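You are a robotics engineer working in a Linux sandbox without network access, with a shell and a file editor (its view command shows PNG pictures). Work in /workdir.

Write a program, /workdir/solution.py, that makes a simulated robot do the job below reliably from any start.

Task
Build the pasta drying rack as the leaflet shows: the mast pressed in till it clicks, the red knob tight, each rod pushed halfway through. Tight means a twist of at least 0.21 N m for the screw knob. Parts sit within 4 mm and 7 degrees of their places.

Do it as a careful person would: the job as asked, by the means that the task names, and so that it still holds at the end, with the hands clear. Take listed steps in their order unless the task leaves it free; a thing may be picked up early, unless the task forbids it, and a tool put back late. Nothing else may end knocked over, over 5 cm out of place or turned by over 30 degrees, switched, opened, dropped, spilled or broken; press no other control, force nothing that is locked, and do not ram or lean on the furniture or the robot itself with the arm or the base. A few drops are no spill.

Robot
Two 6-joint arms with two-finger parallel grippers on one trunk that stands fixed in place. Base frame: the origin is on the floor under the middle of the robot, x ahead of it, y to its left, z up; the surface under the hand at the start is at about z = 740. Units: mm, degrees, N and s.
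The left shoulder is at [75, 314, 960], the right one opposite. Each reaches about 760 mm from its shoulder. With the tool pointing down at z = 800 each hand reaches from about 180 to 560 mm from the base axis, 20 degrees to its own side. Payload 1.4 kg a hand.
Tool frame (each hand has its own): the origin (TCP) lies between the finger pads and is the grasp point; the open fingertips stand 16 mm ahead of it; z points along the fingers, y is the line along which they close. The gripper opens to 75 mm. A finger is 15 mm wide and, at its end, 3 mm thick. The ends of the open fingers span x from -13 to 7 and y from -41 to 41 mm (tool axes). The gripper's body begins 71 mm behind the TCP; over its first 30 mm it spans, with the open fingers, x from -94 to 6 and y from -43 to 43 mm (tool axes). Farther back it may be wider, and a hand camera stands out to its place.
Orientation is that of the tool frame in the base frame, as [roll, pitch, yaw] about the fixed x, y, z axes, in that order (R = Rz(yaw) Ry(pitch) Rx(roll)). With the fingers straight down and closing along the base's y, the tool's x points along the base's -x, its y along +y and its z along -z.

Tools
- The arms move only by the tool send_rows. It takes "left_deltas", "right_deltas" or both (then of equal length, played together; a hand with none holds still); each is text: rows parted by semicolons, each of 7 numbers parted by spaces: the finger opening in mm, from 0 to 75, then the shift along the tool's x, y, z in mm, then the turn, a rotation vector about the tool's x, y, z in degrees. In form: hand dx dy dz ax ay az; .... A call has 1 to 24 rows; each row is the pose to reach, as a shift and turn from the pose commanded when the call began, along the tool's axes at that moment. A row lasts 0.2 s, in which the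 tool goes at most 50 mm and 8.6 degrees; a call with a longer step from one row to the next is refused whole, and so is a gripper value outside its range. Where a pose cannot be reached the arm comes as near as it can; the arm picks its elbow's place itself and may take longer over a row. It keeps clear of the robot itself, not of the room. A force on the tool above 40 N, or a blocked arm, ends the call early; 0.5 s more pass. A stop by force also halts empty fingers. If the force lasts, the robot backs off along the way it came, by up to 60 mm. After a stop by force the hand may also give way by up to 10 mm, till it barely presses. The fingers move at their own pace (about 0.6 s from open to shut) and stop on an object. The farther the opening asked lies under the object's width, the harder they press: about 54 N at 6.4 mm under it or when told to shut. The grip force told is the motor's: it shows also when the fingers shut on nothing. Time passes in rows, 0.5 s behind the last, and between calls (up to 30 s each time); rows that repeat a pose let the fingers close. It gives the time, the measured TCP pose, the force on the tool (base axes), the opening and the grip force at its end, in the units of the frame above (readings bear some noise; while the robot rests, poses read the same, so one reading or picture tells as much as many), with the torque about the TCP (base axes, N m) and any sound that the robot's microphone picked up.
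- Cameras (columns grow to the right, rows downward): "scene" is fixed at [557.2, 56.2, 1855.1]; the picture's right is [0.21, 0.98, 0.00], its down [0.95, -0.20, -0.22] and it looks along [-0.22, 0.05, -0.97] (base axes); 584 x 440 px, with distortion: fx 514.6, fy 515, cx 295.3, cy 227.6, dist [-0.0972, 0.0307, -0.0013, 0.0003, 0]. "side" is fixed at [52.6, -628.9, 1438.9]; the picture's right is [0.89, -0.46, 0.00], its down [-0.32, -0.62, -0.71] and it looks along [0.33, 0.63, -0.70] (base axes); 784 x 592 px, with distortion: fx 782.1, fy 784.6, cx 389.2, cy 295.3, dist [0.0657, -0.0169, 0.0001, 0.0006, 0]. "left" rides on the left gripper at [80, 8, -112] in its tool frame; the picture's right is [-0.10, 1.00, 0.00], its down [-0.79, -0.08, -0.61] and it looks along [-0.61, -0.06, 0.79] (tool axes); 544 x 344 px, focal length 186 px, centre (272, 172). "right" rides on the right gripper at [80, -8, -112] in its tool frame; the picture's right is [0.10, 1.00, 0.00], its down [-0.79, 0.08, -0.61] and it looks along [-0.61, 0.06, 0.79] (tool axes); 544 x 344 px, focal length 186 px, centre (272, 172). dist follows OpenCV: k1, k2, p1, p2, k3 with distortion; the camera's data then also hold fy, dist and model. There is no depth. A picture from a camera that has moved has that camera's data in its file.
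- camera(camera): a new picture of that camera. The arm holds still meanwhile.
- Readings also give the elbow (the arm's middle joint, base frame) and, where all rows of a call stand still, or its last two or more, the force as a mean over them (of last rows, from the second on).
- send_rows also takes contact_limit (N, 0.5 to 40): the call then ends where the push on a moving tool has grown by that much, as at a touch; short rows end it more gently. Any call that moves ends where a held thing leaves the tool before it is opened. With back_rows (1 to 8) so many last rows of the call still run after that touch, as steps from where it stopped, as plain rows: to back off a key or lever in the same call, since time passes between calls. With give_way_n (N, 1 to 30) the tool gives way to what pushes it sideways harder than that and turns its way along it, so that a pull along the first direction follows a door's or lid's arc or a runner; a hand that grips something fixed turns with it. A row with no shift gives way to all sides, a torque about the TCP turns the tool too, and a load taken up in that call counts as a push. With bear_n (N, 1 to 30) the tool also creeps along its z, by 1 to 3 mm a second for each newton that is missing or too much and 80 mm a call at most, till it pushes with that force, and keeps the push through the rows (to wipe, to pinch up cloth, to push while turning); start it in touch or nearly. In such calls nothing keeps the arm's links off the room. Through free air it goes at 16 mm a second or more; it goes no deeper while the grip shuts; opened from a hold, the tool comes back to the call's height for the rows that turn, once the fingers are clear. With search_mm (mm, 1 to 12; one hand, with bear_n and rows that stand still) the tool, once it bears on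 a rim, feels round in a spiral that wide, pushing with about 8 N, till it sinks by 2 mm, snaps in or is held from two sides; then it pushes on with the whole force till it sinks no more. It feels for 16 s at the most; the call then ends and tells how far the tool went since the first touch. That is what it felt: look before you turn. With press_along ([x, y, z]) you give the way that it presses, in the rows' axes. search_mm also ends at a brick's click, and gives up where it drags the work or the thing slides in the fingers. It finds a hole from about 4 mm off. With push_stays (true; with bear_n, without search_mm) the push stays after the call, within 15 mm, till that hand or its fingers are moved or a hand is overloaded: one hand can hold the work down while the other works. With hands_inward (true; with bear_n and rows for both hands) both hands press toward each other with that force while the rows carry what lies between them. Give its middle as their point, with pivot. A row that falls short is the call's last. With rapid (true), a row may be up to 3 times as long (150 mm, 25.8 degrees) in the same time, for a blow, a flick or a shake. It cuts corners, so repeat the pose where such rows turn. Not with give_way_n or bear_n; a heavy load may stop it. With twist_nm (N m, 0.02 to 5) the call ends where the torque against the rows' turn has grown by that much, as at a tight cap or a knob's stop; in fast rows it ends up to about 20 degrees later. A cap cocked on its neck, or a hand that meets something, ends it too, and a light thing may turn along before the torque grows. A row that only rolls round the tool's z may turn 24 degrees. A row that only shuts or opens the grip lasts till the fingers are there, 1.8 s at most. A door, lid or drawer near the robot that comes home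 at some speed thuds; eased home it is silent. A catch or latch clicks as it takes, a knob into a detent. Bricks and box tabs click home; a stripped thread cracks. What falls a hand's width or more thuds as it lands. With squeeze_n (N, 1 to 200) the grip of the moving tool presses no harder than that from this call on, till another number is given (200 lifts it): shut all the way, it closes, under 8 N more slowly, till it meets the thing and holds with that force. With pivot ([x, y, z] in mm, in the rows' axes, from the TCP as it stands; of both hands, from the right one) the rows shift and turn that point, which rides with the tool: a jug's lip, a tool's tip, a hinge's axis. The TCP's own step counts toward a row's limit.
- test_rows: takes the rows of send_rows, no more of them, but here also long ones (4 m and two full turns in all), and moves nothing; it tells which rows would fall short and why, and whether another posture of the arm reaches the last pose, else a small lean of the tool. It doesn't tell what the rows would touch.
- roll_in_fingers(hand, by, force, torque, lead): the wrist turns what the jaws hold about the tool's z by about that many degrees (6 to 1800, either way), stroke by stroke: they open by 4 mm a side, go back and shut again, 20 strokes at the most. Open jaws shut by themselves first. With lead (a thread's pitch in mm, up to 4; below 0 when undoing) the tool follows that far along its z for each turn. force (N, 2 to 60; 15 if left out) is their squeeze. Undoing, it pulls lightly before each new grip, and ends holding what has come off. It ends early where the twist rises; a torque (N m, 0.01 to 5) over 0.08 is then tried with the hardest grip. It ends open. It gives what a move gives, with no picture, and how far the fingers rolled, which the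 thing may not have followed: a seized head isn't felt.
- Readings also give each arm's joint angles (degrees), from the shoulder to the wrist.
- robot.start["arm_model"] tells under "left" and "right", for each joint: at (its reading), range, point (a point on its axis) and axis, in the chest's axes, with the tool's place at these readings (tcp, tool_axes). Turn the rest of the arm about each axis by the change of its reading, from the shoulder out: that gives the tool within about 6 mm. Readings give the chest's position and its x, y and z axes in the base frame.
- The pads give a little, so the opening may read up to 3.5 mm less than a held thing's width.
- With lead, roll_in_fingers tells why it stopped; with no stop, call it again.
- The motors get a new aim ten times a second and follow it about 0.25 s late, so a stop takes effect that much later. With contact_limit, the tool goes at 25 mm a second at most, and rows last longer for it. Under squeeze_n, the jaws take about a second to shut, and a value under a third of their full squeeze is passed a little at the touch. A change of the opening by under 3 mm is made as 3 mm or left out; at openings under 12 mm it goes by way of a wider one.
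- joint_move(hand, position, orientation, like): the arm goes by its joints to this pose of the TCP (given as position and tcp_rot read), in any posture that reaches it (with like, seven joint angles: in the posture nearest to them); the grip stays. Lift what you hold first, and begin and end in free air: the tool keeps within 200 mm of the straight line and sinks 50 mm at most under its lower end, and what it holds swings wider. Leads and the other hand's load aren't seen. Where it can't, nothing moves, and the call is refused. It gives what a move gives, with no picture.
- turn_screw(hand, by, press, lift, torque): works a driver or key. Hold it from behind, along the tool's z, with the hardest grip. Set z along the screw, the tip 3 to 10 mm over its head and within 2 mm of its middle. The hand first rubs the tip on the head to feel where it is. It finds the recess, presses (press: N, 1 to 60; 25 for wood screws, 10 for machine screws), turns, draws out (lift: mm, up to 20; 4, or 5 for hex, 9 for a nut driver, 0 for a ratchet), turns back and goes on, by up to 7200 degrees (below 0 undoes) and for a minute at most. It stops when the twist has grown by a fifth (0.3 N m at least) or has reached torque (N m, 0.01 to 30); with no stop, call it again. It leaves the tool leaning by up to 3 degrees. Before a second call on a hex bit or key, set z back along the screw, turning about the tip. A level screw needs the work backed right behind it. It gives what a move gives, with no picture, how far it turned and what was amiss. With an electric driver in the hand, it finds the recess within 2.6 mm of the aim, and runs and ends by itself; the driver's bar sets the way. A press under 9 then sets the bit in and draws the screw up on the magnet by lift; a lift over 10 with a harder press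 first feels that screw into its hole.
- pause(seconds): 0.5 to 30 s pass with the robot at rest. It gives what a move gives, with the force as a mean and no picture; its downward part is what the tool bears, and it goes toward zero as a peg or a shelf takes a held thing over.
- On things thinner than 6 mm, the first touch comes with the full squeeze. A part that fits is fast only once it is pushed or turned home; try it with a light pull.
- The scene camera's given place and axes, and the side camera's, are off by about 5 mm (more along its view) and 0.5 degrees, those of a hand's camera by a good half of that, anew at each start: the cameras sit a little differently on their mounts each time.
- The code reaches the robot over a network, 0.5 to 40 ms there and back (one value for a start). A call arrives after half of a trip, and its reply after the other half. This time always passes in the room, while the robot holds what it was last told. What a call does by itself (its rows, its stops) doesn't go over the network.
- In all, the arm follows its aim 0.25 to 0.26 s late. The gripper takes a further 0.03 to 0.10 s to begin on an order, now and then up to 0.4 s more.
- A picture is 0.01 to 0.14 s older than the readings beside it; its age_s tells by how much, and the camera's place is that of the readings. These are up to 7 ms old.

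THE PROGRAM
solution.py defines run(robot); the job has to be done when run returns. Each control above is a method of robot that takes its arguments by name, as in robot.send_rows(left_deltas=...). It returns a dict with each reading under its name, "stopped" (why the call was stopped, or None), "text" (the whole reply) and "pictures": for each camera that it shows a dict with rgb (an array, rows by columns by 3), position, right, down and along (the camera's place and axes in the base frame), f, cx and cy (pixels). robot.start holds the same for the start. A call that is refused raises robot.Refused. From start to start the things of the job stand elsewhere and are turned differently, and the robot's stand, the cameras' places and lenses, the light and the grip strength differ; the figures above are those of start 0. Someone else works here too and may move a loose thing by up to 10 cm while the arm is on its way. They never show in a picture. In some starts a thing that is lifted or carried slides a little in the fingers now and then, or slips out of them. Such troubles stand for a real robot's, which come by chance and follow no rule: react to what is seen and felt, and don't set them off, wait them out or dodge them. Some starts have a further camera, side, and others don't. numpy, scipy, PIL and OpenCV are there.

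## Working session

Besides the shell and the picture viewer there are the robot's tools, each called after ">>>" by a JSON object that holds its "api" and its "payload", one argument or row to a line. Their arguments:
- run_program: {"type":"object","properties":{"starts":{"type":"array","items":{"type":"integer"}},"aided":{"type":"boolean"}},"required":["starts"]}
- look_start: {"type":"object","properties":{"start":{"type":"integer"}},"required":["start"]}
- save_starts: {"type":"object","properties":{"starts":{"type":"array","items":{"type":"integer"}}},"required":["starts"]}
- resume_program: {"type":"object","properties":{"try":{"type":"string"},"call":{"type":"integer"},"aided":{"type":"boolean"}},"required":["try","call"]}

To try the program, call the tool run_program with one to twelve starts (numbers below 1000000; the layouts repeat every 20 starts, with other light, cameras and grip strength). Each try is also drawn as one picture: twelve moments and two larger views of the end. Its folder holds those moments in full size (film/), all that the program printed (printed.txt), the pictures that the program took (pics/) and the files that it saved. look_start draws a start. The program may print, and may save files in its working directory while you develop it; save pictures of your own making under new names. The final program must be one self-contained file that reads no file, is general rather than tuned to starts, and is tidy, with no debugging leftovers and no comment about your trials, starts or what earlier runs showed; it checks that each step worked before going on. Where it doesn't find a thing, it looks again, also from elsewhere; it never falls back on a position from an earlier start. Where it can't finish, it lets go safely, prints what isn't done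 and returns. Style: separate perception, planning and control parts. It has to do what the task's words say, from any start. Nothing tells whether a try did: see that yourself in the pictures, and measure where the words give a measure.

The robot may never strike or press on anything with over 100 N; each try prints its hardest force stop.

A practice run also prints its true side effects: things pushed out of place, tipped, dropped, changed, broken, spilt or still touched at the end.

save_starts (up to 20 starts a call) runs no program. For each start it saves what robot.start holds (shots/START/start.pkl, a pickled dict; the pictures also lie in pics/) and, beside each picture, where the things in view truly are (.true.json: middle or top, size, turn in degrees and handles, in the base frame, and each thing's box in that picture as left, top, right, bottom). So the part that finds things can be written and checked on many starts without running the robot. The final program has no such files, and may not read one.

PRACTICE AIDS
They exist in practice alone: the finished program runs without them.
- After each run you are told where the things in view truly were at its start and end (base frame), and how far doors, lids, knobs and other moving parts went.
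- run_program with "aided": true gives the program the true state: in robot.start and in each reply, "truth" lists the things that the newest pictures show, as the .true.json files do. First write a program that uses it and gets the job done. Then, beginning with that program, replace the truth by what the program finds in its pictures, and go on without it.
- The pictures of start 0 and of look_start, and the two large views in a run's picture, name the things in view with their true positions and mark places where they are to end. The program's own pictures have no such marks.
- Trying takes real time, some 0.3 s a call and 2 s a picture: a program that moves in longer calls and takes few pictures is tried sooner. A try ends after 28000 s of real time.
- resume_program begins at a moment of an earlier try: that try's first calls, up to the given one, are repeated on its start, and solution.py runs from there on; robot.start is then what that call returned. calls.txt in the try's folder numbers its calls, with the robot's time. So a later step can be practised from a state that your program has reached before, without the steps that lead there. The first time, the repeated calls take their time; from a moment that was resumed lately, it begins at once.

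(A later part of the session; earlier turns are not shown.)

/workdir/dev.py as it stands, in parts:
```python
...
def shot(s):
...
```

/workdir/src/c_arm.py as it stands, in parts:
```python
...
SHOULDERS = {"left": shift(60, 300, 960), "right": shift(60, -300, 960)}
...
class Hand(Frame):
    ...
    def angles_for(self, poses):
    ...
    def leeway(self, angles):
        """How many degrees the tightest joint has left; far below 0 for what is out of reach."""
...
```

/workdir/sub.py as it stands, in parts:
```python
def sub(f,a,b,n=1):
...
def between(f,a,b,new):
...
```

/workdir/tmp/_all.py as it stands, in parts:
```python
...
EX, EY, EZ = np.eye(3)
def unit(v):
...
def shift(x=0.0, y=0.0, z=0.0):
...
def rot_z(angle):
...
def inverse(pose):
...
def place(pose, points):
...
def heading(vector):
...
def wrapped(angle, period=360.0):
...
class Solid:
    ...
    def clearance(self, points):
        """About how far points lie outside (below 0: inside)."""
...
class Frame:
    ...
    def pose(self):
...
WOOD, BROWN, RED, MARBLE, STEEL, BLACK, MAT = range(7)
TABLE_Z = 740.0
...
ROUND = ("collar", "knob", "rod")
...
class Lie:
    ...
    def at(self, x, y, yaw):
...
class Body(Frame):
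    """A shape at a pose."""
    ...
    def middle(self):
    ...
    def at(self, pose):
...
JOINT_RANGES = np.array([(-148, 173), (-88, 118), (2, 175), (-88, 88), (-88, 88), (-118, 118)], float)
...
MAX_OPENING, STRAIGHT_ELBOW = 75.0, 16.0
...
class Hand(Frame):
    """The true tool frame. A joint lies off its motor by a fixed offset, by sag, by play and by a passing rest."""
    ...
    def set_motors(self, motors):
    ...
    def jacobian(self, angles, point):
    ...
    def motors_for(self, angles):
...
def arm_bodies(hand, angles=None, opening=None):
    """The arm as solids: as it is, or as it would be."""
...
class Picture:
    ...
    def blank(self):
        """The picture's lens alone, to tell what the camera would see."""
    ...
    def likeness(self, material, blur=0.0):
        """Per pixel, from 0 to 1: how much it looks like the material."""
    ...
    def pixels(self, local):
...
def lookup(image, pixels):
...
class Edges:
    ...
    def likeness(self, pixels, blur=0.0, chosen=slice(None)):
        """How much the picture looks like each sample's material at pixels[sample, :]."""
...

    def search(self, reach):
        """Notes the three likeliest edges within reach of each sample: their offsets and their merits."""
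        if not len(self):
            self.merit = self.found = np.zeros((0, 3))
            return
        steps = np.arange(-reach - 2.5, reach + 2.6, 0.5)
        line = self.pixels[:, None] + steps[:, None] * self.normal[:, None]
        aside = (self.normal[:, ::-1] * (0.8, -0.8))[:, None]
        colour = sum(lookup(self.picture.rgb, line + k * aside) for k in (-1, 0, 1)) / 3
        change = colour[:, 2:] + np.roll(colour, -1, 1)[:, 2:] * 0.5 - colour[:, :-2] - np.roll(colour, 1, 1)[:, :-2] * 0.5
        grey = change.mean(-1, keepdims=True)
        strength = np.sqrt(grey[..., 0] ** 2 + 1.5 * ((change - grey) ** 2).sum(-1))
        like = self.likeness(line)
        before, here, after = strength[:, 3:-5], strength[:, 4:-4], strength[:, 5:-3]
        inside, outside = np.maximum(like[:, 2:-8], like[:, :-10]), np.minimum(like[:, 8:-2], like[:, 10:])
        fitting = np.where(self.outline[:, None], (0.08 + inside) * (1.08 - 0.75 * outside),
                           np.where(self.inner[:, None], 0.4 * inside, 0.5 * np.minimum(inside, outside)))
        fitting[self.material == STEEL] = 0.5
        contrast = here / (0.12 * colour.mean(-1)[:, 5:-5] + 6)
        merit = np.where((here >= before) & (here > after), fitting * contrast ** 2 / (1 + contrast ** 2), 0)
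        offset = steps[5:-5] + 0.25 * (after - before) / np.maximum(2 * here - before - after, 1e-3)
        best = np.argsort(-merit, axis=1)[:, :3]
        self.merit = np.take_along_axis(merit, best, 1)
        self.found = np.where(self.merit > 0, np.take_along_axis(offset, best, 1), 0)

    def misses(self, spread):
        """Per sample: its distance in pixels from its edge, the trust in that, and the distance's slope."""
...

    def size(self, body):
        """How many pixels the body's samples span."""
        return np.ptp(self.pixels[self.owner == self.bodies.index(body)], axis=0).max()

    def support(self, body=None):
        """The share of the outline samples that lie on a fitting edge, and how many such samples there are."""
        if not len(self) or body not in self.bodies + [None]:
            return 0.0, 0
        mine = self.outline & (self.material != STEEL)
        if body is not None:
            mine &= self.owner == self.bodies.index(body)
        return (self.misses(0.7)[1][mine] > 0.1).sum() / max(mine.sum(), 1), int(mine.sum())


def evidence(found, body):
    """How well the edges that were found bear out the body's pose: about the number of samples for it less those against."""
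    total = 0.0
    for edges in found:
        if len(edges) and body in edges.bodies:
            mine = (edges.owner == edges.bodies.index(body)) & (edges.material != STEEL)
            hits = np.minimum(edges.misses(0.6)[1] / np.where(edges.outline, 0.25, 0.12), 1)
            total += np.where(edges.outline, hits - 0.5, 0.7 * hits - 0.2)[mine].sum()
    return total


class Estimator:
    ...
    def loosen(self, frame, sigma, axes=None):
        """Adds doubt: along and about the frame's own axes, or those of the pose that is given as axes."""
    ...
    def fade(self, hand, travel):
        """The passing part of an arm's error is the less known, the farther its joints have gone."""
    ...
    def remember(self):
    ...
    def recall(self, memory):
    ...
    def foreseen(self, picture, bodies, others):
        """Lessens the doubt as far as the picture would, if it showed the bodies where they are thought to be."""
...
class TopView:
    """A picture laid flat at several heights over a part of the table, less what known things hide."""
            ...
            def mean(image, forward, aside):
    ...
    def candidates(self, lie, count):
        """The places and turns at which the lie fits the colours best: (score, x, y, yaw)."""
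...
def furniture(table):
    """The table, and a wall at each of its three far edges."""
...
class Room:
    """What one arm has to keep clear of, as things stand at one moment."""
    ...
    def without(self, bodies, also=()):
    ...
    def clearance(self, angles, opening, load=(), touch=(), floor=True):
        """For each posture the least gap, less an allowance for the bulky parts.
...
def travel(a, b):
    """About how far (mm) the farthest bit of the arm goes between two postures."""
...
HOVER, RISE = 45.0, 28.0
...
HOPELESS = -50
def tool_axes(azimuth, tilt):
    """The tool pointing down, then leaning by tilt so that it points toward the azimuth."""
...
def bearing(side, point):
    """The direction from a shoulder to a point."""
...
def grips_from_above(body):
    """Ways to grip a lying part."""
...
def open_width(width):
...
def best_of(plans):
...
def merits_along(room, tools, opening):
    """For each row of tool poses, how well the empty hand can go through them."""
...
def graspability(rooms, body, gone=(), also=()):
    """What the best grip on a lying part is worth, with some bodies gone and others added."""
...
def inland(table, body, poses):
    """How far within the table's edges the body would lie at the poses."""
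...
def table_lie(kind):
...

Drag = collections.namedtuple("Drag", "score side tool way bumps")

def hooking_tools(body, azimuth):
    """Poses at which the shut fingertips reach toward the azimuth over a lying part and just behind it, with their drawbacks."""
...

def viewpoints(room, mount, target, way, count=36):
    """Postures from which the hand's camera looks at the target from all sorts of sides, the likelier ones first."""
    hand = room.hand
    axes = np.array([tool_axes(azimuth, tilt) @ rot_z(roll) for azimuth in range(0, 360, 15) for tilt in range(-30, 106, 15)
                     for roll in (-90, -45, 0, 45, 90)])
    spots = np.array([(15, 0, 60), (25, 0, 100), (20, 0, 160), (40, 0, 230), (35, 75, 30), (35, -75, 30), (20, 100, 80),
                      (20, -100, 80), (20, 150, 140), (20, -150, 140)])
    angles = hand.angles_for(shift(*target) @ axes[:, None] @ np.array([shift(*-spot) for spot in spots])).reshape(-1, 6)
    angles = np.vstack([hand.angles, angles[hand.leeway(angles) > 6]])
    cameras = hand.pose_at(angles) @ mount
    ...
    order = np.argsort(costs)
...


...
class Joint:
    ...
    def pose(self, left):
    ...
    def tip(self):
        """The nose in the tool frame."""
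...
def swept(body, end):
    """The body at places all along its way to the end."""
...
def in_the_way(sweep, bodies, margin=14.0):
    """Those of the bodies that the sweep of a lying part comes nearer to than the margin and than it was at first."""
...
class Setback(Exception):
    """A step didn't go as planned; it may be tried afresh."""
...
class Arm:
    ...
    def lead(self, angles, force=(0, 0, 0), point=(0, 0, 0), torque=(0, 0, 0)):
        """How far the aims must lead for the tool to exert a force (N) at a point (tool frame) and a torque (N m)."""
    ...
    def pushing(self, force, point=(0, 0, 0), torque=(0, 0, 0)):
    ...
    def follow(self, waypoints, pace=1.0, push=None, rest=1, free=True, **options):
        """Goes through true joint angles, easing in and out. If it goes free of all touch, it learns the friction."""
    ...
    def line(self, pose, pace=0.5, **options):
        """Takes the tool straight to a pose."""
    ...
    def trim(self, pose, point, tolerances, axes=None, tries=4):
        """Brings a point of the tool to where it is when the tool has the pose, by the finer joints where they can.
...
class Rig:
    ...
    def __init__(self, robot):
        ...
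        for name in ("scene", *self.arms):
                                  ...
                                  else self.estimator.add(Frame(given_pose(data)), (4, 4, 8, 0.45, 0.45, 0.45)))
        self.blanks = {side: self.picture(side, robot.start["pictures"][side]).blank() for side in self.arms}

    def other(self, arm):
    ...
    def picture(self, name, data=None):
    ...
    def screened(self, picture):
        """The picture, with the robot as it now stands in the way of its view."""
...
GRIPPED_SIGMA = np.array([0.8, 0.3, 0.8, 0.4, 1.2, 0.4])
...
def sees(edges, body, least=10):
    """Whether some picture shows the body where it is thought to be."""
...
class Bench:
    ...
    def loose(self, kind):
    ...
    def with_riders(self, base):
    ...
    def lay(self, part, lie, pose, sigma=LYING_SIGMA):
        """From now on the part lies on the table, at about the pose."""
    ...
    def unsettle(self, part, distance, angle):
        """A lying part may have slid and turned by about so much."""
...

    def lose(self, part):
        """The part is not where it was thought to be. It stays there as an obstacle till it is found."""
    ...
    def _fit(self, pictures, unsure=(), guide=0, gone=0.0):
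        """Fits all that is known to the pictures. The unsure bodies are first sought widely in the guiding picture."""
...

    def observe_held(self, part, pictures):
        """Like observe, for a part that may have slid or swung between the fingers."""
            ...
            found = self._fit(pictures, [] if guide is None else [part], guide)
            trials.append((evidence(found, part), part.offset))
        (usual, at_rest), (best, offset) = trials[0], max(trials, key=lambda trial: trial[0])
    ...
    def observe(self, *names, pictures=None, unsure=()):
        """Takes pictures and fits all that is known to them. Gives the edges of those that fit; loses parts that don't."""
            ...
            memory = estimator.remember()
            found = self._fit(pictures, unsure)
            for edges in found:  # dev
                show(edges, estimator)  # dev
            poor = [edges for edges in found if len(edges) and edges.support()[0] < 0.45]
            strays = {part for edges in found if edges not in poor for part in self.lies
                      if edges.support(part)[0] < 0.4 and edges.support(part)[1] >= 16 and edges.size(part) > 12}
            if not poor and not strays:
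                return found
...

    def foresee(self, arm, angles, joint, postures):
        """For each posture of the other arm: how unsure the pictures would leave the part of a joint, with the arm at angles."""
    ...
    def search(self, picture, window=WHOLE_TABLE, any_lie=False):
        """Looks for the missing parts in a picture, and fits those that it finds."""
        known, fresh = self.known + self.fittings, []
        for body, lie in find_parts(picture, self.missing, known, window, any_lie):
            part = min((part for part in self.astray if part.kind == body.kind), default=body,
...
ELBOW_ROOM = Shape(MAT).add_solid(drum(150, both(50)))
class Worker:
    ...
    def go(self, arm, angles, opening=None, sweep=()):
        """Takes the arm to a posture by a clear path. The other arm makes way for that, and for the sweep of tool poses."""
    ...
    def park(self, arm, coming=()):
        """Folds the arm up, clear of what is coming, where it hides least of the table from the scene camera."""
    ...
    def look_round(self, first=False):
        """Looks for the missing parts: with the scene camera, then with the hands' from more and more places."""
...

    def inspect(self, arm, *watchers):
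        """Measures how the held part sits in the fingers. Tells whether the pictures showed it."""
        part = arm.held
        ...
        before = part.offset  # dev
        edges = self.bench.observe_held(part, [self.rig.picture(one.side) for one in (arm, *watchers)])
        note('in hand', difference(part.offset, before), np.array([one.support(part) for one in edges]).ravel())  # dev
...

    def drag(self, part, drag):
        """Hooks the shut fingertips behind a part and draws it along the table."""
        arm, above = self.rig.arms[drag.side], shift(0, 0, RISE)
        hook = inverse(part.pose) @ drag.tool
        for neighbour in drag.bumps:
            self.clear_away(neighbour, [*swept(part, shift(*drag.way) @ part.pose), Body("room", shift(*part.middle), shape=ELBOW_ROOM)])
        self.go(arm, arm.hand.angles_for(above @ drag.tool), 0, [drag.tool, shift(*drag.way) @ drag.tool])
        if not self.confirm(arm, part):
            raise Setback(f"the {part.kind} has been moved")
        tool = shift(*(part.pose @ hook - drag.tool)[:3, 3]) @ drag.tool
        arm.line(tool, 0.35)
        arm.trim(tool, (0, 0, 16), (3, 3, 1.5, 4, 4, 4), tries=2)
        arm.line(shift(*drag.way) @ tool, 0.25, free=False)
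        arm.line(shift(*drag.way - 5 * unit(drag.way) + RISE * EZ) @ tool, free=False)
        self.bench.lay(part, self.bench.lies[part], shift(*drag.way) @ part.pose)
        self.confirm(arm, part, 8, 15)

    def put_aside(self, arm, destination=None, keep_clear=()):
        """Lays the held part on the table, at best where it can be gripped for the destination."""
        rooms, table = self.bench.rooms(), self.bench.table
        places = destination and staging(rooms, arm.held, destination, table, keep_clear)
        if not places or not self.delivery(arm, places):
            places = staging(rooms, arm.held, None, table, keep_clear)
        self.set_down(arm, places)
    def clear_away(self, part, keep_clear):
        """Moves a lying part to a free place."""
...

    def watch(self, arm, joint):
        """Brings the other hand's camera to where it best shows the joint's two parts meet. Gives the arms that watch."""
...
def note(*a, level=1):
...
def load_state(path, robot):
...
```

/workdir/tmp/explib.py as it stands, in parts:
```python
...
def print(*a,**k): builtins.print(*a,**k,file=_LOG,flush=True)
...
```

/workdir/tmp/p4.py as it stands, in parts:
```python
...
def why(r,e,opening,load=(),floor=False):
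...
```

View /workdir/tmp/b.png

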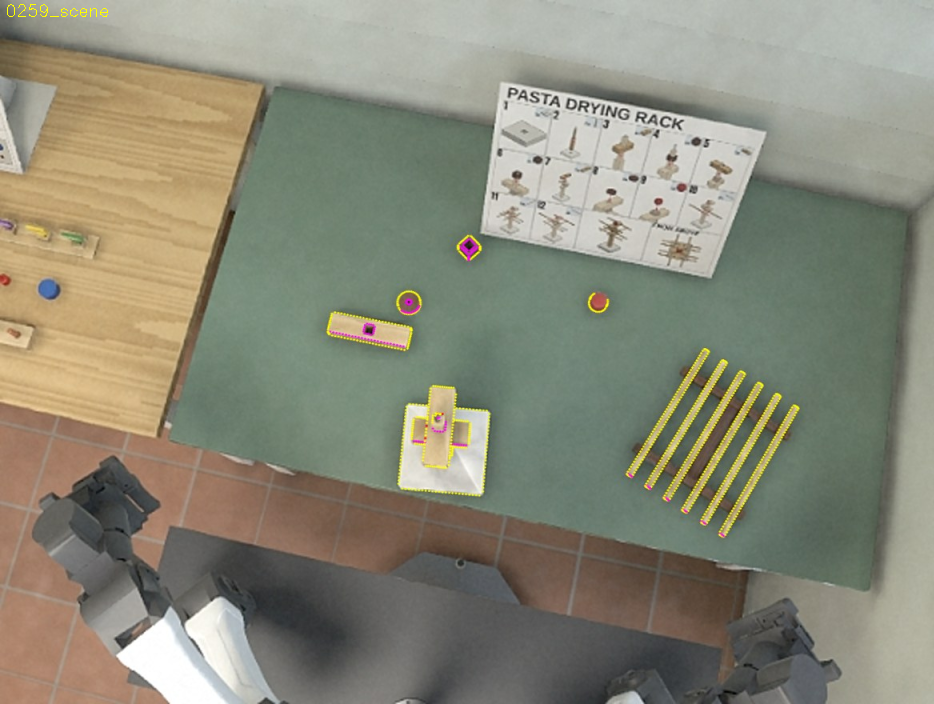

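```bash
cd /workdir && sed -n '/def angles_for/,/^def /p' src/c_arm.py | head -70; cat > tmp/p5.py <<'E'
from p4 import *
j=load_state('/workdir/runs/025_start5/state_step07.pkl',None); b=j.bench
part=b.loose('spacer')[0]; print(part.middle,heading(part.pose[:3,0]),[bearing(s,part.middle) for s in SHOULDERS],b.table)
rooms=[r.without([part]) for r in b.rooms()]
g=grips_from_above(part); tools=part.pose@g.poses
for r in rooms:
    a=r.hand.angles_for(tools); lw=r.hand.leeway(a)
    for k in np.argsort(-lw)[:4]: print('grip',r.hand.side,tools[k][:3,3],tools[k][:3,2],a[k],lw[k],why(r,a[k],50) if lw[k]>-50 else '')
for az in np.arange(-67.5,68,22.5)+heading(part.pose[:2,0]+part.pose[:2,2])%22.5:
    tools,dr=hooking_tools(part,az)
    for r in rooms[:1]:
        a=r.hand.angles_for(tools); lw=r.hand.leeway(a); c=r.clearance(a,0,floor=False); k=np.where(lw>1.5,c,-99+lw/100).argmax()
        print('%.0f'%az,r.hand.side,(lw>1.5).sum(),tools[k][:3,3],tools[k][:3,2],a[k],'%.1f'%lw[k],why(r,a[k],0) if lw[k]>-50 else '')
E
./py tmp/p5.py
```

```text
    def angles_for(self, poses):
        return posture(inverse(self.parent.pose) @ poses)

    def pose_at(self, angles):
        return self.parent.pose @ links(angles)[..., 6, :, :]

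    def leeway(self, angles):
        """How many degrees the tightest joint has left; far below 0 for what is out of reach."""
        motors = angles - self.errors[0]
        spare = np.minimum(motors - JOINT_RANGES[:, 0], JOINT_RANGES[:, 1] - motors)
        spare[..., 2] = np.minimum(spare[..., 2], (np.minimum(motors, angles)[..., 2] - STRAIGHT_ELBOW) / 1.5)
        return np.nan_to_num(spare.min(-1), nan=-99.0)


def chain(start, end, count):
[752.73 70.65 752.85] 54.086932331592585 [np.float64(-18.31888590845519), np.float64(28.14930789408981)] [[291.00 -715.00]
 [999.00 506.00]]
grip left [755.45 74.41 761.26] [-0.41 -0.56 -0.72] [-7.45 nan nan nan 37.62 -53.06] -99.0 
grip left [755.45 74.41 773.63] [-0.41 -0.56 -0.72] [-7.45 nan nan nan 37.62 -53.06] -99.0 
grip left [753.79 72.11 761.77] [-0.34 -0.46 -0.82] [-8.65 nan nan nan 30.64 -57.88] -99.0 
grip left [753.79 72.11 774.14] [-0.34 -0.46 -0.82] [-8.65 nan nan nan 30.64 -57.88] -99.0 
grip right [755.45 74.41 761.26] [-0.41 -0.56 -0.72] [32.70 nan nan nan 13.92 -16.51] -99.0 
grip right [755.45 74.41 773.63] [-0.41 -0.56 -0.72] [32.69 nan nan nan 13.93 -16.52] -99.0 
grip right [753.79 72.11 761.77] [-0.34 -0.46 -0.82] [32.25 nan nan nan 11.47 -18.81] -99.0 
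grip right [753.79 72.11 774.14] [-0.34 -0.46 -0.82] [32.23 nan nan nan 11.48 -18.82] -99.0 
-58 left 0 [774.93 34.51 770.73] [-0.26 0.43 -0.87] [-20.77 nan nan nan -17.72 -101.25] -99.0 
-36 left 0 [786.13 46.43 770.73] [-0.40 0.29 -0.87] [-18.01 nan nan nan -8.80 -119.36] -99.0 
-13 left 0 [793.97 60.79 770.73] [-0.49 0.12 -0.87] [-15.29 nan nan nan 0.96 -136.62] -99.0 
9 left 0 [799.19 78.06 770.73] [-0.49 -0.08 -0.87] [-12.70 nan nan nan 10.70 -154.11] -99.0 
32 left 0 [788.87 92.85 770.73] [-0.43 -0.26 -0.87] [-10.94 nan nan nan 19.75 -173.47] -99.0 
54 left 0 [776.95 104.05 770.73] [-0.29 -0.40 -0.87] [-10.01 nan nan nan 26.72 164.26] -99.0 
77 left 0 [762.59 111.90 770.73] [-0.12 -0.49 -0.87] [-10.09 nan nan nan 29.93 138.81] -99.0 
```

```bash
cd /workdir && cat > tmp/p6.py <<'E'
from dev import *
far=[]
for s in range(20):
    st,j,T=shot(s)
    for b in T:
        if b.kind!='rest': far.append((min(np.linalg.norm(b.middle[:2]-SHOULDERS[k][:2,3]) for k in SHOULDERS),s,b.kind,b.middle[:2].round()))
for f in sorted(far,key=lambda f:-f[0])[:14]: print('%.0f'%f[0],*f[1:])
for s in (5,25,45): print([b.middle for b in shot(s)[2] if b.kind=='spacer'])
h=Hand('left'); print(JOINT_RANGES.T,STRAIGHT_ELBOW)
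for roll in (0,45,90,135):
  out=[]
  for tilt in (35,45,55,60,65,70,75):
    r=np.arange(560,800,2.); best=None
    for height in (5,10,16,22):
        tools=np.array([shift(75+x,314,740+height)@tool_axes(0,tilt)@rot_z(roll)@shift(0,0,-16) for x in r])
        a=h.angles_for(tools); ok=h.leeway(a)>1.5
        if ok.any():
            k=np.flatnonzero(ok)[-1]; c=Room(h,furniture(np.array([[100,-900],[1200,900]]))).clearance(a[k],0,floor=False)[0]
            if c>0: best=(int(r[k]),height,round(c),a[k].round().astype(int)[[2,3,4,5]].tolist()); break
    out.append((tilt,best))
  print(roll,out)
E
./py tmp/p6.py
```

```text
719 5 spacer [746.00 84.00]
697 16 medium block [756.00 265.00]
673 12 short block [689.00 61.00]
672 9 spacer [730.00 254.00]
668 5 short block [662.00 -10.00]
650 5 knob [695.00 -159.00]
638 11 medium block [697.00 266.00]
635 16 knob [630.00 21.00]
588 6 foot [583.00 -31.00]
584 6 collar [625.00 153.00]
583 11 foot [598.00 -76.00]
581 5 collar [626.00 167.00]
576 4 collar [632.00 236.00]
573 3 foot [559.00 -19.00]
[array([746.00, 84.00, 753.00]), array([502.00, 300.00, 753.00])]
[array([746.00, 84.00, 753.00]), array([502.00, 300.00, 753.00])]
[array([746.00, 84.00, 753.00]), array([502.00, 300.00, 753.00])]
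[[-148.00 -88.00 2.00 -88.00 -88.00 -118.00]
 [173.00 118.00 175.00 88.00 88.00 118.00]] 16.0
0 [(35, (630, 5, 21, [23, 39, 1, 1])), (45, (670, 5, 17, [22, 27, 1, 1])), (55, (704, 16, 4, [22, 15, 1, 1])), (60, None), (65, None), (70, None), (75, None)]
45 [(35, (640, 5, 19, [25, 37, -1, 44])), (45, (678, 5, 16, [24, 25, -1, 44])), (55, (710, 5, 12, [22, 12, -1, 44])), (60, (722, 5, 6, [24, 5, -1, 44])), (65, (734, 16, 4, [23, -1, -1, 44])), (70, None), (75, None)]
90 [(35, (666, 5, 19, [22, 36, -2, 88])), (45, (700, 5, 16, [19, 25, -2, 88])), (55, (724, 5, 12, [24, 9, -2, 88])), (60, (734, 5, 7, [21, 3, -3, 89])), (65, (742, 10, 3, [19, -3, -3, 89])), (70, (746, 16, 0, [24, -12, -3, 89])), (75, None)]
135 [(35, None), (45, None), (55, None), (60, None), (65, None), (70, None), (75, None)]
```

```bash
cd /workdir && for s in 0 3 4; do grep -A1 "approach" runs/025_start$s/log.txt | grep -v "^--" | paste - - | awk '{print $1,$4,$5,$6,"|",$(NF-2),$(NF-1),$NF}' | tr '\n' ';'; echo; done; grep -h "left the tool" -B8 runs/025_start2/log.txt | grep -v " pic \|trials" | cut -c1-140 | head; grep -c "stuck at" runs/025_start*/log.txt; grep -h "SETBACK" runs/025_start[0234]/log.txt | cut -c1-130 | awk '!a[$5 $6 $7 $8 $9 $10 $11]++' | head -20
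```

```text
27 mast left -6.72 | [0.64 0.95 2.06];91 short block left | [0.69 0.91 1.21];141 spacer left -9.25 | [0.78 0.96 1.66];175 medium block left | [0.53 0.70 0.98];211 spacer left -10.28 | [0.72 0.91 1.33];241 long block left | [0.38 0.42 0.46];274 collar left -9.61 | [0.53 0.68 1.28];306 knob right -3.94 | [0.62 0.82 1.27];539 rod left -4.44 | [1.19 2.76 6.38];599 rod right -2.13 | [0.83 1.82 2.75];663 rod left -2.96 | [1.00 2.21 8.87];696 rod right -1.73 | 1110.2 doubts None;736 rod right -4.30 | [0.62 0.72 1.71];781 rod right -0.76 | [0.97 1.34 2.68];
47 mast left -11.61 | [1.12 1.58 1.88];79 mast left -11.65 | [1.04 1.39 1.70];119 short block left | [0.86 1.03 1.50];153 spacer right -10.42 | [0.80 1.09 1.55];202 medium block left | [0.50 0.72 1.15];232 spacer left -14.69 | [0.71 0.86 1.35];262 long block left | [0.37 0.44 0.58];295 collar left -13.22 | [0.63 0.79 1.39];330 knob left -2.25 | [0.68 0.83 1.05];535 rod left -12.18 | [0.84 1.29 2.85];572 rod right -2.58 | [0.75 1.90 2.51];joint, self.approach(arm, socket) ~~~~~~~~~~~~~^^^^^^^^^^^^^ | self.approach(arm, socket) ~~~~~~~~~~~~~^^^^^^^^^^^^^;File 2530, in approach | self.bench.unsettle(self.bench.loose("foot")[0], 0.7, 0.5);['attempt', 'approach'] 641 1035.8 | 0641_scene sup 1.00/328;joint, self.approach(arm, socket) ~~~~~~~~~~~~~^^^^^^^^^^^^^ | self.approach(arm, socket) ~~~~~~~~~~~~~^^^^^^^^^^^^^;File 2530, in approach | self.bench.unsettle(self.bench.loose("foot")[0], 0.7, 0.5);['attempt', 'approach'] 651 1048.9 | 0651_scene sup 1.00/331;joint, self.approach(arm, socket) ~~~~~~~~~~~~~^^^^^^^^^^^^^ | self.approach(arm, socket) ~~~~~~~~~~~~~^^^^^^^^^^^^^;File 2530, in approach | self.bench.unsettle(self.bench.loose("foot")[0], 0.7, 0.5);['attempt', 'approach'] 681 1086.3 | 0681_scene sup 1.00/310;joint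, self.approach(arm, socket) ~~~~~~~~~~~~~^^^^^^^^^^^^^ | self.approach(arm, socket) ~~~~~~~~~~~~~^^^^^^^^^^^^^;File 2530, in approach | self.bench.unsettle(self.bench.loose("foot")[0], 0.7, 0.5);['attempt', 'approach'] 691 1099.0 | 0691_scene sup 1.00/309;joint, self.approach(arm, socket) ~~~~~~~~~~~~~^^^^^^^^^^^^^ | self.approach(arm, socket) ~~~~~~~~~~~~~^^^^^^^^^^^^^;File 2530, in approach | self.bench.unsettle(self.bench.loose("foot")[0], 0.7, 0.5);['attempt', 'approach'] 724 1155.3 | 0724_scene sup 0.99/419;joint, self.approach(arm, socket) ~~~~~~~~~~~~~^^^^^^^^^^^^^ | self.approach(arm, socket) ~~~~~~~~~~~~~^^^^^^^^^^^^^;File 2530, in approach | self.bench.unsettle(self.bench.loose("foot")[0], 0.7, 0.5);['attempt', 'approach'] 733 1169.4 | [483.59 377.60 745.00];
28 mast left -9.74 | [0.58 0.76 1.18];81 short block left | [0.75 0.92 1.40];110 spacer left -8.96 | [0.74 0.90 1.74];138 medium block left | [0.49 0.61 0.82];168 spacer left -10.89 | [0.74 0.89 1.44];192 long block left | [0.38 0.43 0.46];223 collar left -11.65 | [0.56 0.74 1.80];248 knob right -3.21 | [0.62 0.79 1.28];429 rod left -10.32 | [0.87 1.18 2.87];473 rod right -3.36 | [0.73 1.52 1.93];529 rod right -1.69 | [3.67 4.65 12.68];630 rod right -2.42 | [1.56 1.96 3.35];761 rod left -1.33 | [0.76 1.38 9.05];800 rod right -0.98 | [0.73 1.55 5.52];870 rod right -5.03 | [0.60 0.72 1.81];joint, self.approach(arm, socket) ~~~~~~~~~~~~~^^^^^^^^^^^^^ | self.approach(arm, socket) ~~~~~~~~~~~~~^^^^^^^^^^^^^;File 2530, in approach | self.bench.unsettle(self.bench.loose("foot")[0], 0.7, 0.5);['attempt', 'approach'] 987 1429.7 | recent call last):;joint, self.approach(arm, socket) ~~~~~~~~~~~~~^^^^^^^^^^^^^ | self.approach(arm, socket) ~~~~~~~~~~~~~^^^^^^^^^^^^^;File 2530, in approach | self.bench.unsettle(self.bench.loose("foot")[0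], 0.7, 0.5);['attempt', 'approach'] 997 1443.4 | [578.58 -149.95 745.00];joint, self.approach(arm, socket) ~~~~~~~~~~~~~^^^^^^^^^^^^^ | self.approach(arm, socket) ~~~~~~~~~~~~~^^^^^^^^^^^^^;File 2530, in approach | self.bench.unsettle(self.bench.loose("foot")[0], 0.7, 0.5);['attempt', 'approach'] 1026 1486.6 | recent call last):;joint, self.approach(arm, socket) ~~~~~~~~~~~~~^^^^^^^^^^^^^ | self.approach(arm, socket) ~~~~~~~~~~~~~^^^^^^^^^^^^^;File 2530, in approach | self.bench.unsettle(self.bench.loose("foot")[0], 0.7, 0.5);['attempt', 'approach'] 1036 1500.4 | [496.66 -109.89 745.00];joint, self.approach(arm, socket) ~~~~~~~~~~~~~^^^^^^^^^^^^^ | self.approach(arm, socket) ~~~~~~~~~~~~~^^^^^^^^^^^^^;File 2530, in approach | self.bench.unsettle(self.bench.loose("foot")[0], 0.7, 0.5);['attempt', 'approach'] 1068 1546.1 | recent call last):;joint, self.approach(arm, socket) ~~~~~~~~~~~~~^^^^^^^^^^^^^ | self.approach(arm, socket) ~~~~~~~~~~~~~^^^^^^^^^^^^^;File 2530, in approach | self.bench.unsettle(self.bench.loose("foot")[0], 0.7, 0.5);['attempt', 'approach'] 1070 1547.7 | [496.66 -109.89 745.00];
 294  463.5 in hand [0.18 0.08 -0.03 -0.04 0.12 0.17] [1.00 45.00]
 301  471.1 take long block left -5.81 [25.59 -0.00 18.34] [0.77 0.00 -0.64]
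 306  477.0 at grip [-0.97 -1.07 -0.63 0.01 0.01 0.24]
 307  478.2 grip width 35.30 36.00
 308  479.8 !! stopped in row 6 (left hand): the held thing left the tool; the commanded pose is now the measured one
 309  480.6 SETBACK at 'put the long block on': stopped in row 6 (left hand): the held thing left the tool; the commanded pose is now the me
runs/025_start0/log.txt:1
runs/025_start1/log.txt:0
runs/025_start2/log.txt:1
runs/025_start3/log.txt:0
runs/025_start4/log.txt:11
runs/025_start5/log.txt:0
 649 1029.7 SETBACK at 'push rod 1 through the medium block': the rod has been moved  ['attempt', 'thread_rod', 'mount', 'fetch', 
 261  400.2 SETBACK at 'put the long block on': list index out of range Traceback (most recent call last):
 309  480.6 SETBACK at 'put the long block on': stopped in row 6 (left hand): the held thing left the tool; the commanded pose is 
  74  108.9 SETBACK at 'press the mast in': the mast doesn't click  ['attempt', 'raise_mast', 'mount', 'press']
  68  115.5 SETBACK at 'put the short block on': the short block has been moved  ['attempt', 'stack_up', 'mount', 'fetch', 'take']
 976 1412.4 SETBACK at 'push rod 2 through the long block': list index out of range Traceback (most recent call last):
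```

```bash
cd /workdir && cat > tmp/r2.py <<'E'
from dev import *
import re
for s in (0,3,4):
    run=f'025_start{s}'; on=None
    for l in open(f'runs/{run}/log.txt'):
        m=re.match(r'\s*(\d+)\s+([\d.]+) +(.*)',l)
        if not m: continue
        n,x=int(m[1]),m[3]
        if x.startswith('approach'): on=x.split()[1]
        if x.startswith('align') and on:
            f=[f for k in (2,1) for f in glob.glob(f'runs/{run}/st/%04d_inspect.pkl'%(n-k))]
            if not f: continue
            w,name,a,k=load_state(f[0],None); arm=a[0]; p=arm.held; h=arm.hand
            foot=[q for q in w.bench.parts if q.kind=='foot'][0]
            ends=[place(p.pose,(0,0,z)) for z in (0,p.shape.size[2])]
            if on=='rod': ends.sort(key=lambda e:np.linalg.norm((e-foot.middle)[:2]))
            else: ends.sort(key=lambda e:e[2])
            way=unit(ends[0]-ends[1]); tip=place(inverse(h.pose),ends[0]); J=h.jacobian(h.angles,ends[0])[:3]; d=J@arm.lead(h.angles,way,tip)
            if on=='rod' or s==0: print(s,n,on,arm.side,'tip',tip.round(),'give %.1f'%(d@way),'lateral %.1f'%np.linalg.norm(d-way*(d@way)))
            on=None
E
./py tmp/r2.py; sed -n '/^def block_shape/,/^class Lie/p;/^SHAPES/,/^$/p' src/b_parts.py | head -50
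```

```text
0 32 mast left tip [132.00 -1.00 67.00] give 4.5 lateral 5.0
0 96 short left tip [-13.00 -0.00 45.00] give 5.0 lateral 2.4
0 146 spacer left tip [10.00 -0.00 16.00] give 4.5 lateral 2.1
0 180 medium left tip [9.00 -0.00 18.00] give 4.5 lateral 2.1
0 216 spacer left tip [7.00 0.00 19.00] give 3.8 lateral 1.9
0 246 long left tip [32.00 0.00 -4.00] give 3.6 lateral 1.7
0 278 collar left tip [6.00 0.00 18.00] give 5.4 lateral 3.1
0 311 knob right tip [8.00 0.00 24.00] give 5.5 lateral 2.7
0 544 rod left tip [227.00 0.00 -52.00] give 4.0 lateral 3.1
0 603 rod right tip [163.00 -0.00 -86.00] give 4.7 lateral 1.0
0 667 rod left tip [218.00 1.00 83.00] give 4.1 lateral 5.7
0 700 rod right tip [163.00 0.00 -83.00] give 4.5 lateral 1.6
0 741 rod right tip [182.00 1.00 22.00] give 4.6 lateral 5.1
0 786 rod right tip [191.00 -0.00 -129.00] give 4.0 lateral 1.8
3 539 rod left tip [-144.00 -0.00 127.00] give 3.4 lateral 4.8
3 576 rod right tip [151.00 1.00 -103.00] give 4.2 lateral 0.5
4 434 rod left tip [-215.00 -1.00 125.00] give 4.1 lateral 5.5
4 477 rod right tip [150.00 -0.00 -101.00] give 4.3 lateral 0.5
4 534 rod right tip [-182.00 -1.00 159.00] give 4.5 lateral 5.4
4 633 rod right tip [-184.00 8.00 153.00] give 4.5 lateral 5.4
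4 766 rod left tip [191.00 -1.00 140.00] give 3.2 lateral 5.1
4 805 rod right tip [-160.00 -0.00 100.00] give 4.2 lateral 4.6
4 877 rod right tip [177.00 1.00 58.00] give 4.4 lateral 5.6
def block_shape(length):
    shape = Shape(WOOD).add_box(both(length / 2), both(18), (0, BLOCK_HEIGHT))
    shape.add_square_hole(17.5, BLOCK_HEIGHT, EZ).add_square_hole(17.5, 0, -EZ)
    for end, side in itertools.product((1, -1), repeat=2):
        shape.add_round_hole((end * (length / 2 - ROD_HOLE_INSET), side * 18, BLOCK_HEIGHT / 2), 5.7, side * EY)
    return shape.done()


SHAPES = {name: block_shape(length) for name, length in BLOCK_LENGTH.items()}
SHAPES = {name: block_shape(length) for name, length in BLOCK_LENGTH.items()}
SHAPES.update({
SHAPES.update({
    "foot": Shape(MARBLE).add_box(both(70), both(70), (0, FOOT_HEIGHT), (1.5, 1.5, 1.5))
    "foot": Shape(MARBLE).add_box(both(70), both(70), (0, FOOT_HEIGHT), (1.5, 1.5, 1.5))
    .add_square_hole(23, FOOT_HEIGHT, EZ).done(),
    .add_square_hole(23, FOOT_HEIGHT, EZ).done(),
    "mast": Shape(WOOD).add_box(both(10.2), both(10.2), (0, TENON), (2, 2, 0.5), top=False)
    "mast": Shape(WOOD).add_box(both(10.2), both(10.2), (0, TENON), (2, 2, 0.5), top=False)
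    .add_box(both(14), both(14), (TENON, SHOULDER)).add_box(both(8.2), both(8.2), (SHOULDER, SHAFT_TOP), (2.8, 2.8, 0.5), bottom=False)
    .add_box(both(14), both(14), (TENON, SHOULDER)).add_box(both(8.2), both(8.2), (SHOULDER, SHAFT_TOP), (2.8, 2.8, 0.5), bottom=False)
    .add_drum(3.4, (SHAFT_TOP, MAST_LENGTH), 1.2, count=8, bottom=False, material=STEEL).done(),
    .add_drum(3.4, (SHAFT_TOP, MAST_LENGTH), 1.2, count=8, bottom=False, material=STEEL).done(),
    "spacer": Shape(BROWN).add_box(both(14), both(14), (0, SPACER_HEIGHT))
    "spacer": Shape(BROWN).add_box(both(14), both(14), (0, SPACER_HEIGHT))
    .add_square_hole(17.5, SPACER_HEIGHT, EZ).add_square_hole(17.5, 0, -EZ).done(),
    .add_square_hole(17.5, SPACER_HEIGHT, EZ).add_square_hole(17.5, 0, -EZ).done(),
    "collar": Shape(BROWN).add_drum(20, (0, COLLAR_HEIGHT), count=40)
    "collar": Shape(BROWN).add_drum(20, (0, COLLAR_HEIGHT), count=40)
    .add_round_hole((0, 0, COLLAR_HEIGHT), 4.4, EZ).add_round_hole((0, 0, 0), 4.4, -EZ).done(),
    .add_round_hole((0, 0, COLLAR_HEIGHT), 4.4, EZ).add_round_hole((0, 0, 0), 4.4, -EZ).done(),
    "knob": Shape(RED).add_drum(9.8, (0, 7.8), top=False).add_drum(15.8, (7.8, 21), top=False)
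    "knob": Shape(RED).add_drum(9.8, (0, 7.8), top=False).add_drum(15.8, (7.8, 21), top=False)
    .add_drum(15.8, (18, KNOB_HEIGHT), 5.8, bottom=False).done(),
    .add_drum(15.8, (18, KNOB_HEIGHT), 5.8, bottom=False).done(),
    "rod": Shape(WOOD).add_drum(5, (0, ROD_LENGTH), 1.0, count=10).done(),
    "rod": Shape(WOOD).add_drum(5, (0, ROD_LENGTH), 1.0, count=10).done(),
    "rod rest": Shape(BROWN).add_box(both(108), (72, 88), (0, 12)).add_box(both(108), (-88, -72), (0, 12))
    "rod rest": Shape(BROWN).add_box(both(108), (72, 88), (0, 12)).add_box(both(108), (-88, -72), (0, 12))
    .add_box(both(8), both(72), (0, 4)).done(),
    .add_box(both(8), both(72), (0, 4)).done(),
    "leaflet": Shape(MARBLE).add_box((0, 2), both(212), (0, 300))
    "leaflet": Shape(MARBLE).add_box((0, 2), both(212), (0, 300))
    .add_solid(Solid([(x, y, z) for x, z in ((3, 2), (3, 260), (164, 95)) for y in both(210)])).done(),
    .add_solid(Solid([(x, y, z) for x, z in ((3, 2), (3, 260), (164, 95)) for y in both(210)])).done(),
})
})
WEIGHTS = {"mast": 1.05, "short block": 0.4, "medium block": 0.55, "long block": 0.7, "spacer": 0.08, "collar": 0.07,
WEIGHTS = {"mast": 1.05, "short block": 0.4, "medium block": 0.55, "long block": 0.7, "spacer": 0.08, "collar": 0.07,
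           "knob": 0.2, "rod": 0.13}
           "knob": 0.2, "rod": 0.13}
```

```bash
cd /workdir && cp -r src tmp/src_025 && cat sub.py && cat > tmp/ed30.py <<'E'
from sub import *
# ---- vision
sub('d','''    def size(self, body):
        """How many pixels the body's samples span."""
        return np.ptp(self.pixels[self.owner == self.bodies.index(body)], axis=0).max()

    def support(self, body=None):
        """The share of the outline samples that lie on a fitting edge, and how many such samples there are."""
        if not len(self) or body not in self.bodies + [None]:
            return 0.0, 0
        mine = self.outline & (self.material != STEEL)
        if body is not None:
            mine &= self.owner == self.bodies.index(body)
        return (self.misses(0.7)[1][mine] > 0.1).sum() / max(mine.sum(), 1), int(mine.sum())
''','''    def _outline_of(self, bodies):
        numbers = [number for number, body in enumerate(self.bodies) if body in bodies or not bodies]
        return self.outline & (self.material != STEEL) & np.isin(self.owner, numbers)

    def support(self, *bodies):
        """The share of the bodies' (or of all) outline samples that lie on a fitting edge, and how many such samples there are."""
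        mine = self._outline_of(bodies)
        return ((self.misses(0.7)[1][mine] > 0.1).mean(), int(mine.sum())) if mine.any() else (0.0, 0)

    def belies(self, body):
        """Whether the table top shows where the body is thought to be."""
        (share, count), mine = self.support(body), self._outline_of([body])
        if share >= 0.4 or count < 16 or np.ptp(self.pixels[mine], axis=0).max() < 12:
            return False
        return lookup(self.picture.likeness(MAT), (self.pixels - 2 * self.normal)[mine, None]).mean() > 0.3
''')
sub('d','''def evidence(found, body):
    """How well the edges that were found bear out the body's pose: about the number of samples for it less those against."""
    total = 0.0
    for edges in found:
''','''def evidence(found, bodies):
    """How well the edges that were found bear out the bodies' poses: about the number of samples for them less those against."""
    total = 0.0
    for edges, body in itertools.product(found, bodies):
''')
# ---- bench
sub('i','evidence(found, part), part.offset','evidence(found, [part]), part.offset')
sub('i','''    def lose(self, part):''','''    def jolt(self, distance, angle):
        """The rack may have been pushed by about so much."""
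        for foot in self.loose("foot"):
            self.unsettle(foot, distance, angle)

    def lose(self, part):''')
sub('i','''    def observe_held(self''','''    def _fit_with_rack(self, pictures, unsure):
        """Like _fit. Where the rack fits badly, it is also tried whether it has been pushed away."""
        memory, found = self.estimator.remember(), self._fit(pictures, unsure)
        rack = [part for foot in self.loose("foot") if foot not in unsure for part in self.with_riders(foot)]
        if not rack or not any(share < 0.65 and count > 30 for share, count in (edges.support(*rack) for edges in found)):
            return found

        def pushed(guide):
            self.estimator.recall(memory)
            if guide is None:
                return self._fit(pictures, unsure)
            self.jolt(5, 5)
            return self._fit(pictures, [*unsure, *rack], guide)

        worths = {None: evidence(found, rack) + 10, **{guide: evidence(pushed(guide), rack) for guide in range(len(pictures))}}
        note('  rack pushed?', np.array(list(worths.values())))  # dev
        return pushed(max(worths, key=worths.get))

    def observe_held(self''')
sub('i','''            found = self._fit(pictures, unsure)
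            for edges in found:  # dev''','''            found = self._fit_with_rack(pictures, unsure)
            for edges in found:  # dev''')
sub('i','''            strays = {part for edges in found if edges not in poor for part in self.lies
                      if edges.support(part)[0] < 0.4 and edges.support(part)[1] >= 16 and edges.size(part) > 12}
''','''            strays = {part for edges in found if edges not in poor for part in self.lies if edges.belies(part)}
''')
between('i','    def foresee(self','    def search(self','''    def foresee(self, arm, angles, joint, postures, cameras):
        """For each posture of the other arm: how unsure the cameras would leave the part of a joint, with the arm at angles."""
        estimator, watcher, doubts = self.estimator, self.rig.other(arm), []
        bodies = [body for body in self.known if np.linalg.norm(body.middle[:2] - joint.base.middle[:2]) < 200 or body is joint.part]

        def imagine(one, posture, names):
            estimator.fade(one.hand, 90)
            one.hand.set_motors(one.hand.motors_for(posture))
            for name in names:
                estimator.foreseen(self.rig.screened(self.rig.blanks[name]), bodies, self.known)

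        present = estimator.remember()
        estimator.loosen(joint.part, GRIPPED_SIGMA * 2, arm.hand.pose)
        imagine(arm, angles, [arm.side])
        ready = estimator.remember()
        for posture in postures:
            imagine(watcher, posture, cameras)
            variances = np.diag(self.doubt(joint))
            doubts.append(np.sqrt(variances @ (1, 1, 0.1, 0.2, 0.2, 0.2 * (joint.part.kind not in ROUND))))
            estimator.recall(ready)
        estimator.recall(present)
        return np.array(doubts)

    def doubt(self, joint):
        """The covariance of the part's nose as seen from the base part, in the part's axes."""
        return self.estimator.doubt(joint.part, joint.base, joint.part.pose @ shift(*joint.nose))

    def _seek_rack(self, picture, foot):
        """Tries the foot, with all that rides on it, where it was and at the places where its colour shows."""
        lie, rack, yaw = table_lie("foot"), self.with_riders(foot), heading(foot.pose[:3, 0])
        for _, x, y, turned in [(0, *foot.middle[:2], yaw), *TopView(picture, self.known).candidates(lie, 2)]:
            memory = self.estimator.remember()
            self.lay(foot, lie, lie.at(x, y, yaw + wrapped(turned - yaw, 90)))
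            if sees(self._fit([picture], rack), foot, 40):
                note('found the rack', foot.middle)  # dev
                return
            self.estimator.recall(memory)
            self.lose(foot)

''')
sub('i','''        known, fresh = self.known + self.fittings, []
''','''        for foot in [part for part in self.astray if len(self.with_riders(part)) > 1]:
            self._seek_rack(picture, foot)
        known, fresh = self.known + self.fittings, []
''')
sub('h','''        self.blanks = {side: self.picture(side, robot.start["pictures"][side]).blank() for side in self.arms}''',
'''        self.blanks = {name: self.picture(name, robot.start["pictures"][name]).blank() for name in self.cameras}''')
# ---- drag
between('g','Drag = collections','def viewpoints','''Drag = collections.namedtuple("Drag", "score side tool way force bumps")


def hooking_tools(body, azimuth):
    """Poses at which the shut fingertips reach toward the azimuth, to just behind a lying part or onto its top.

    Each comes with the force to bear down with, and with its drawback.
    """
    corners, ahead, rows = place(body.pose, body.shape.corners), rot_z(azimuth)[:2, 0], []
    rim, top = ConvexHull(corners[:, :2]).equations, corners[:, 2].max()
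    edge = np.min(-(rim[:, :2] @ body.middle[:2] + rim[:, 2]) / np.maximum(rim[:, :2] @ ahead, 1e-6))
    for tilt, roll in itertools.product((-30, -15, 0, 15, 25, 35, 45, 55, 62, 67), range(-135, 181, 45)):
        overhang, axes = max(tilt + 40 * (abs(roll) > 90), 0), tool_axes(azimuth, tilt) @ rot_z(roll) @ shift(0, 0, -16)
        if overhang < 63:
            behind = body.middle[:2] + ahead * (edge + 12 + overhang / 8 + 6 * (abs(roll) > 90))
            rows.append((shift(*behind, max(top - 9, TABLE_Z + 7)) @ axes, 0.0, overhang / 8))
        if tilt > 40 and abs(roll) == 90:
            rows += [(shift(*body.middle[:2] + ahead * way, top + 1.5) @ axes, 3.0, 20 - way / 4) for way in (edge - 6, 0)]
    return map(np.array, zip(*rows))


def best_drag(rooms, body, table, loose):
    """The best way to draw a part that can't be gripped to where it can. The loose parts that it would bump into have to go first."""
    drags, things = [], [one for one in rooms[0].bodies if one is not body and one.kind not in ("table", "walls")]
    for askew, length in itertools.product(np.arange(0, 360, 22.5), (70, 120)):
        azimuth = heading(body.pose[:2, 0] + body.pose[:2, 2]) + askew
        way = -length * rot_z(azimuth)[:3, 0]
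        end, (tools, forces, drawbacks) = body.at(shift(*way) @ body.pose), hooking_tools(body, azimuth)
        bumps = in_the_way(swept(body, end.pose), things, 6)
        if inland(table, body, end.pose) < min(inland(table, body, body.pose), 20) or not set(bumps) <= set(loose):
            continue
        steps, others = [shift(0, 0, RISE), shift(), shift(*way / 2), shift(*way), shift(*way + RISE * EZ)], [body, *bumps]
        merits = np.array([merits_along(room.without(others), np.stack([step @ tools for step in steps], 1), 0) for room in rooms])
        arm, tool = np.unravel_index((merits - drawbacks).argmax(), merits.shape)
        if merits[arm, tool] > HOPELESS and all(graspability(rooms, one) > HOPELESS for one in bumps):
            score = merits[arm, tool] - drawbacks[tool] + max(graspability(rooms, end, others), -45) - length / 50 - 8 * len(bumps)
            score -= abs(wrapped(askew, 90)) / 2.5 * (body.shape.size.max() > 50)
            drags.append(Drag(score, rooms[arm].hand.side, tools[tool], way, forces[tool], bumps))
    return best_of(drags)


''')
between('j','    def drag(self','    def put_aside','''    def drag(self, part, drag):
        """Draws a part along the table with the shut fingertips, and finds it again."""
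        arm, above = self.rig.arms[drag.side], shift(0, 0, RISE)
        hook = inverse(part.pose) @ drag.tool
        note('drag', part.kind, drag.side, drag.score, drag.tool[:3, 3], drag.tool[:3, 2], drag.way, drag.force)  # dev
        for neighbour in drag.bumps:
            self.clear_away(neighbour, [*swept(part, shift(*drag.way) @ part.pose), Body("room", shift(*part.middle), shape=ELBOW_ROOM)])
        self.go(arm, arm.hand.angles_for(above @ drag.tool), 0, [drag.tool, shift(*drag.way) @ drag.tool])
        self.bench.observe(arm.side)
        if part not in self.bench.lies:
            raise Setback(f"the {part.kind} has been moved")
        tool = shift(*(part.pose @ hook - drag.tool)[:3, 3]) @ drag.tool
        start, push = shift(0, 0, 2 * drag.force) @ tool, arm.pushing(-drag.force * EZ, (0, 0, 16))
        arm.line(start, 0.35)
        arm.trim(start, (0, 0, 16), (2.5, 2.5, 1.5, 4, 4, 4), tries=2)
        arm.line(tool, 0.2, push=push, free=False)
        arm.line(shift(*drag.way) @ tool, 0.25, push=push, free=False)
        arm.line(shift(*drag.way - 5 * unit(drag.way) + RISE * EZ) @ tool, free=False)
        self.bench.lay(part, self.bench.lies[part], shift(*drag.way) @ part.pose)
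        self.bench.lose(part)
        self.look_round()

''')
sub('j','''    def inspect(self, arm, *watchers):
        """Measures how the held part sits in the fingers. Tells whether the pictures showed it."""''','''    def inspect(self, arm, *cameras):
        """Measures how the held part sits in the fingers, with the hand's camera and others. Tells whether they showed it."""''')
sub('j','[self.rig.picture(one.side) for one in (arm, *watchers)]','[self.rig.picture(name) for name in (arm.side, *cameras)]')
between('j','    def watch(self',None,'''    def watch(self, arm, joint, elsewhere=False):
        """Brings the other hand's camera to where it best shows the joint's two parts meet. Gives the cameras that watch."""
        watcher, lefts = self.rig.other(arm), np.linspace(joint.stop, joint.length, 4)
        above = ["scene"] * (joint.part.kind == "rod")
        sweep = [body for left in lefts for body in arm_bodies(arm.hand, arm.hand.angles_for(joint.tool(left)), open_width(arm.width))]
        room = self.bench.room(watcher, also=sweep + [joint.part.at(joint.pose(left)) for left in lefts])
        postures = viewpoints(room, watcher.camera.offset, place(joint.pose(joint.depth), joint.nose), joint.way)
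        costs = self.bench.foresee(arm, arm.hand.angles_for(joint.tool(joint.depth + 4)), joint, postures, [watcher.side, *above])
        note('doubts', np.sort(costs)[[0, len(costs) // 2, -1]] if len(costs) else None)  # dev
        ways = travel(postures, watcher.hand.angles)
        costs = costs * (1 + np.minimum(ways, 200) / 1500 + elsewhere * (ways < 40))
        for angles in postures[np.argsort(costs)[:4]]:
            path = self.bench.room(watcher).path(watcher.hand.angles, angles, watcher.hand.opening)
            if path is not None:
                if travel(angles, watcher.hand.angles) > 1:
                    watcher.follow(path[1:])
                return [watcher.side, *above]
        self.park(watcher)
        return above
''')
E
python3 tmp/ed30.py
```

```text
def sub(f,a,b,n=1):
    f='/workdir/'+(f if '/' in f or f.endswith('.py') else [x for x in __import__('glob').glob('src/%s_*.py'%f,root_dir='/workdir')][0])
    s=open(f).read(); assert a in s,(f,a); open(f,'w').write(s.replace(a,b,n))
def between(f,a,b,new):
    f='/workdir/'+(f if '/' in f or f.endswith('.py') else [x for x in __import__('glob').glob('src/%s_*.py'%f,root_dir='/workdir')][0])
    s=open(f).read(); i=s.index(a); k=s.index(b,i+1) if b else len(s); open(f,'w').write(s[:i]+new+s[k:])
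```

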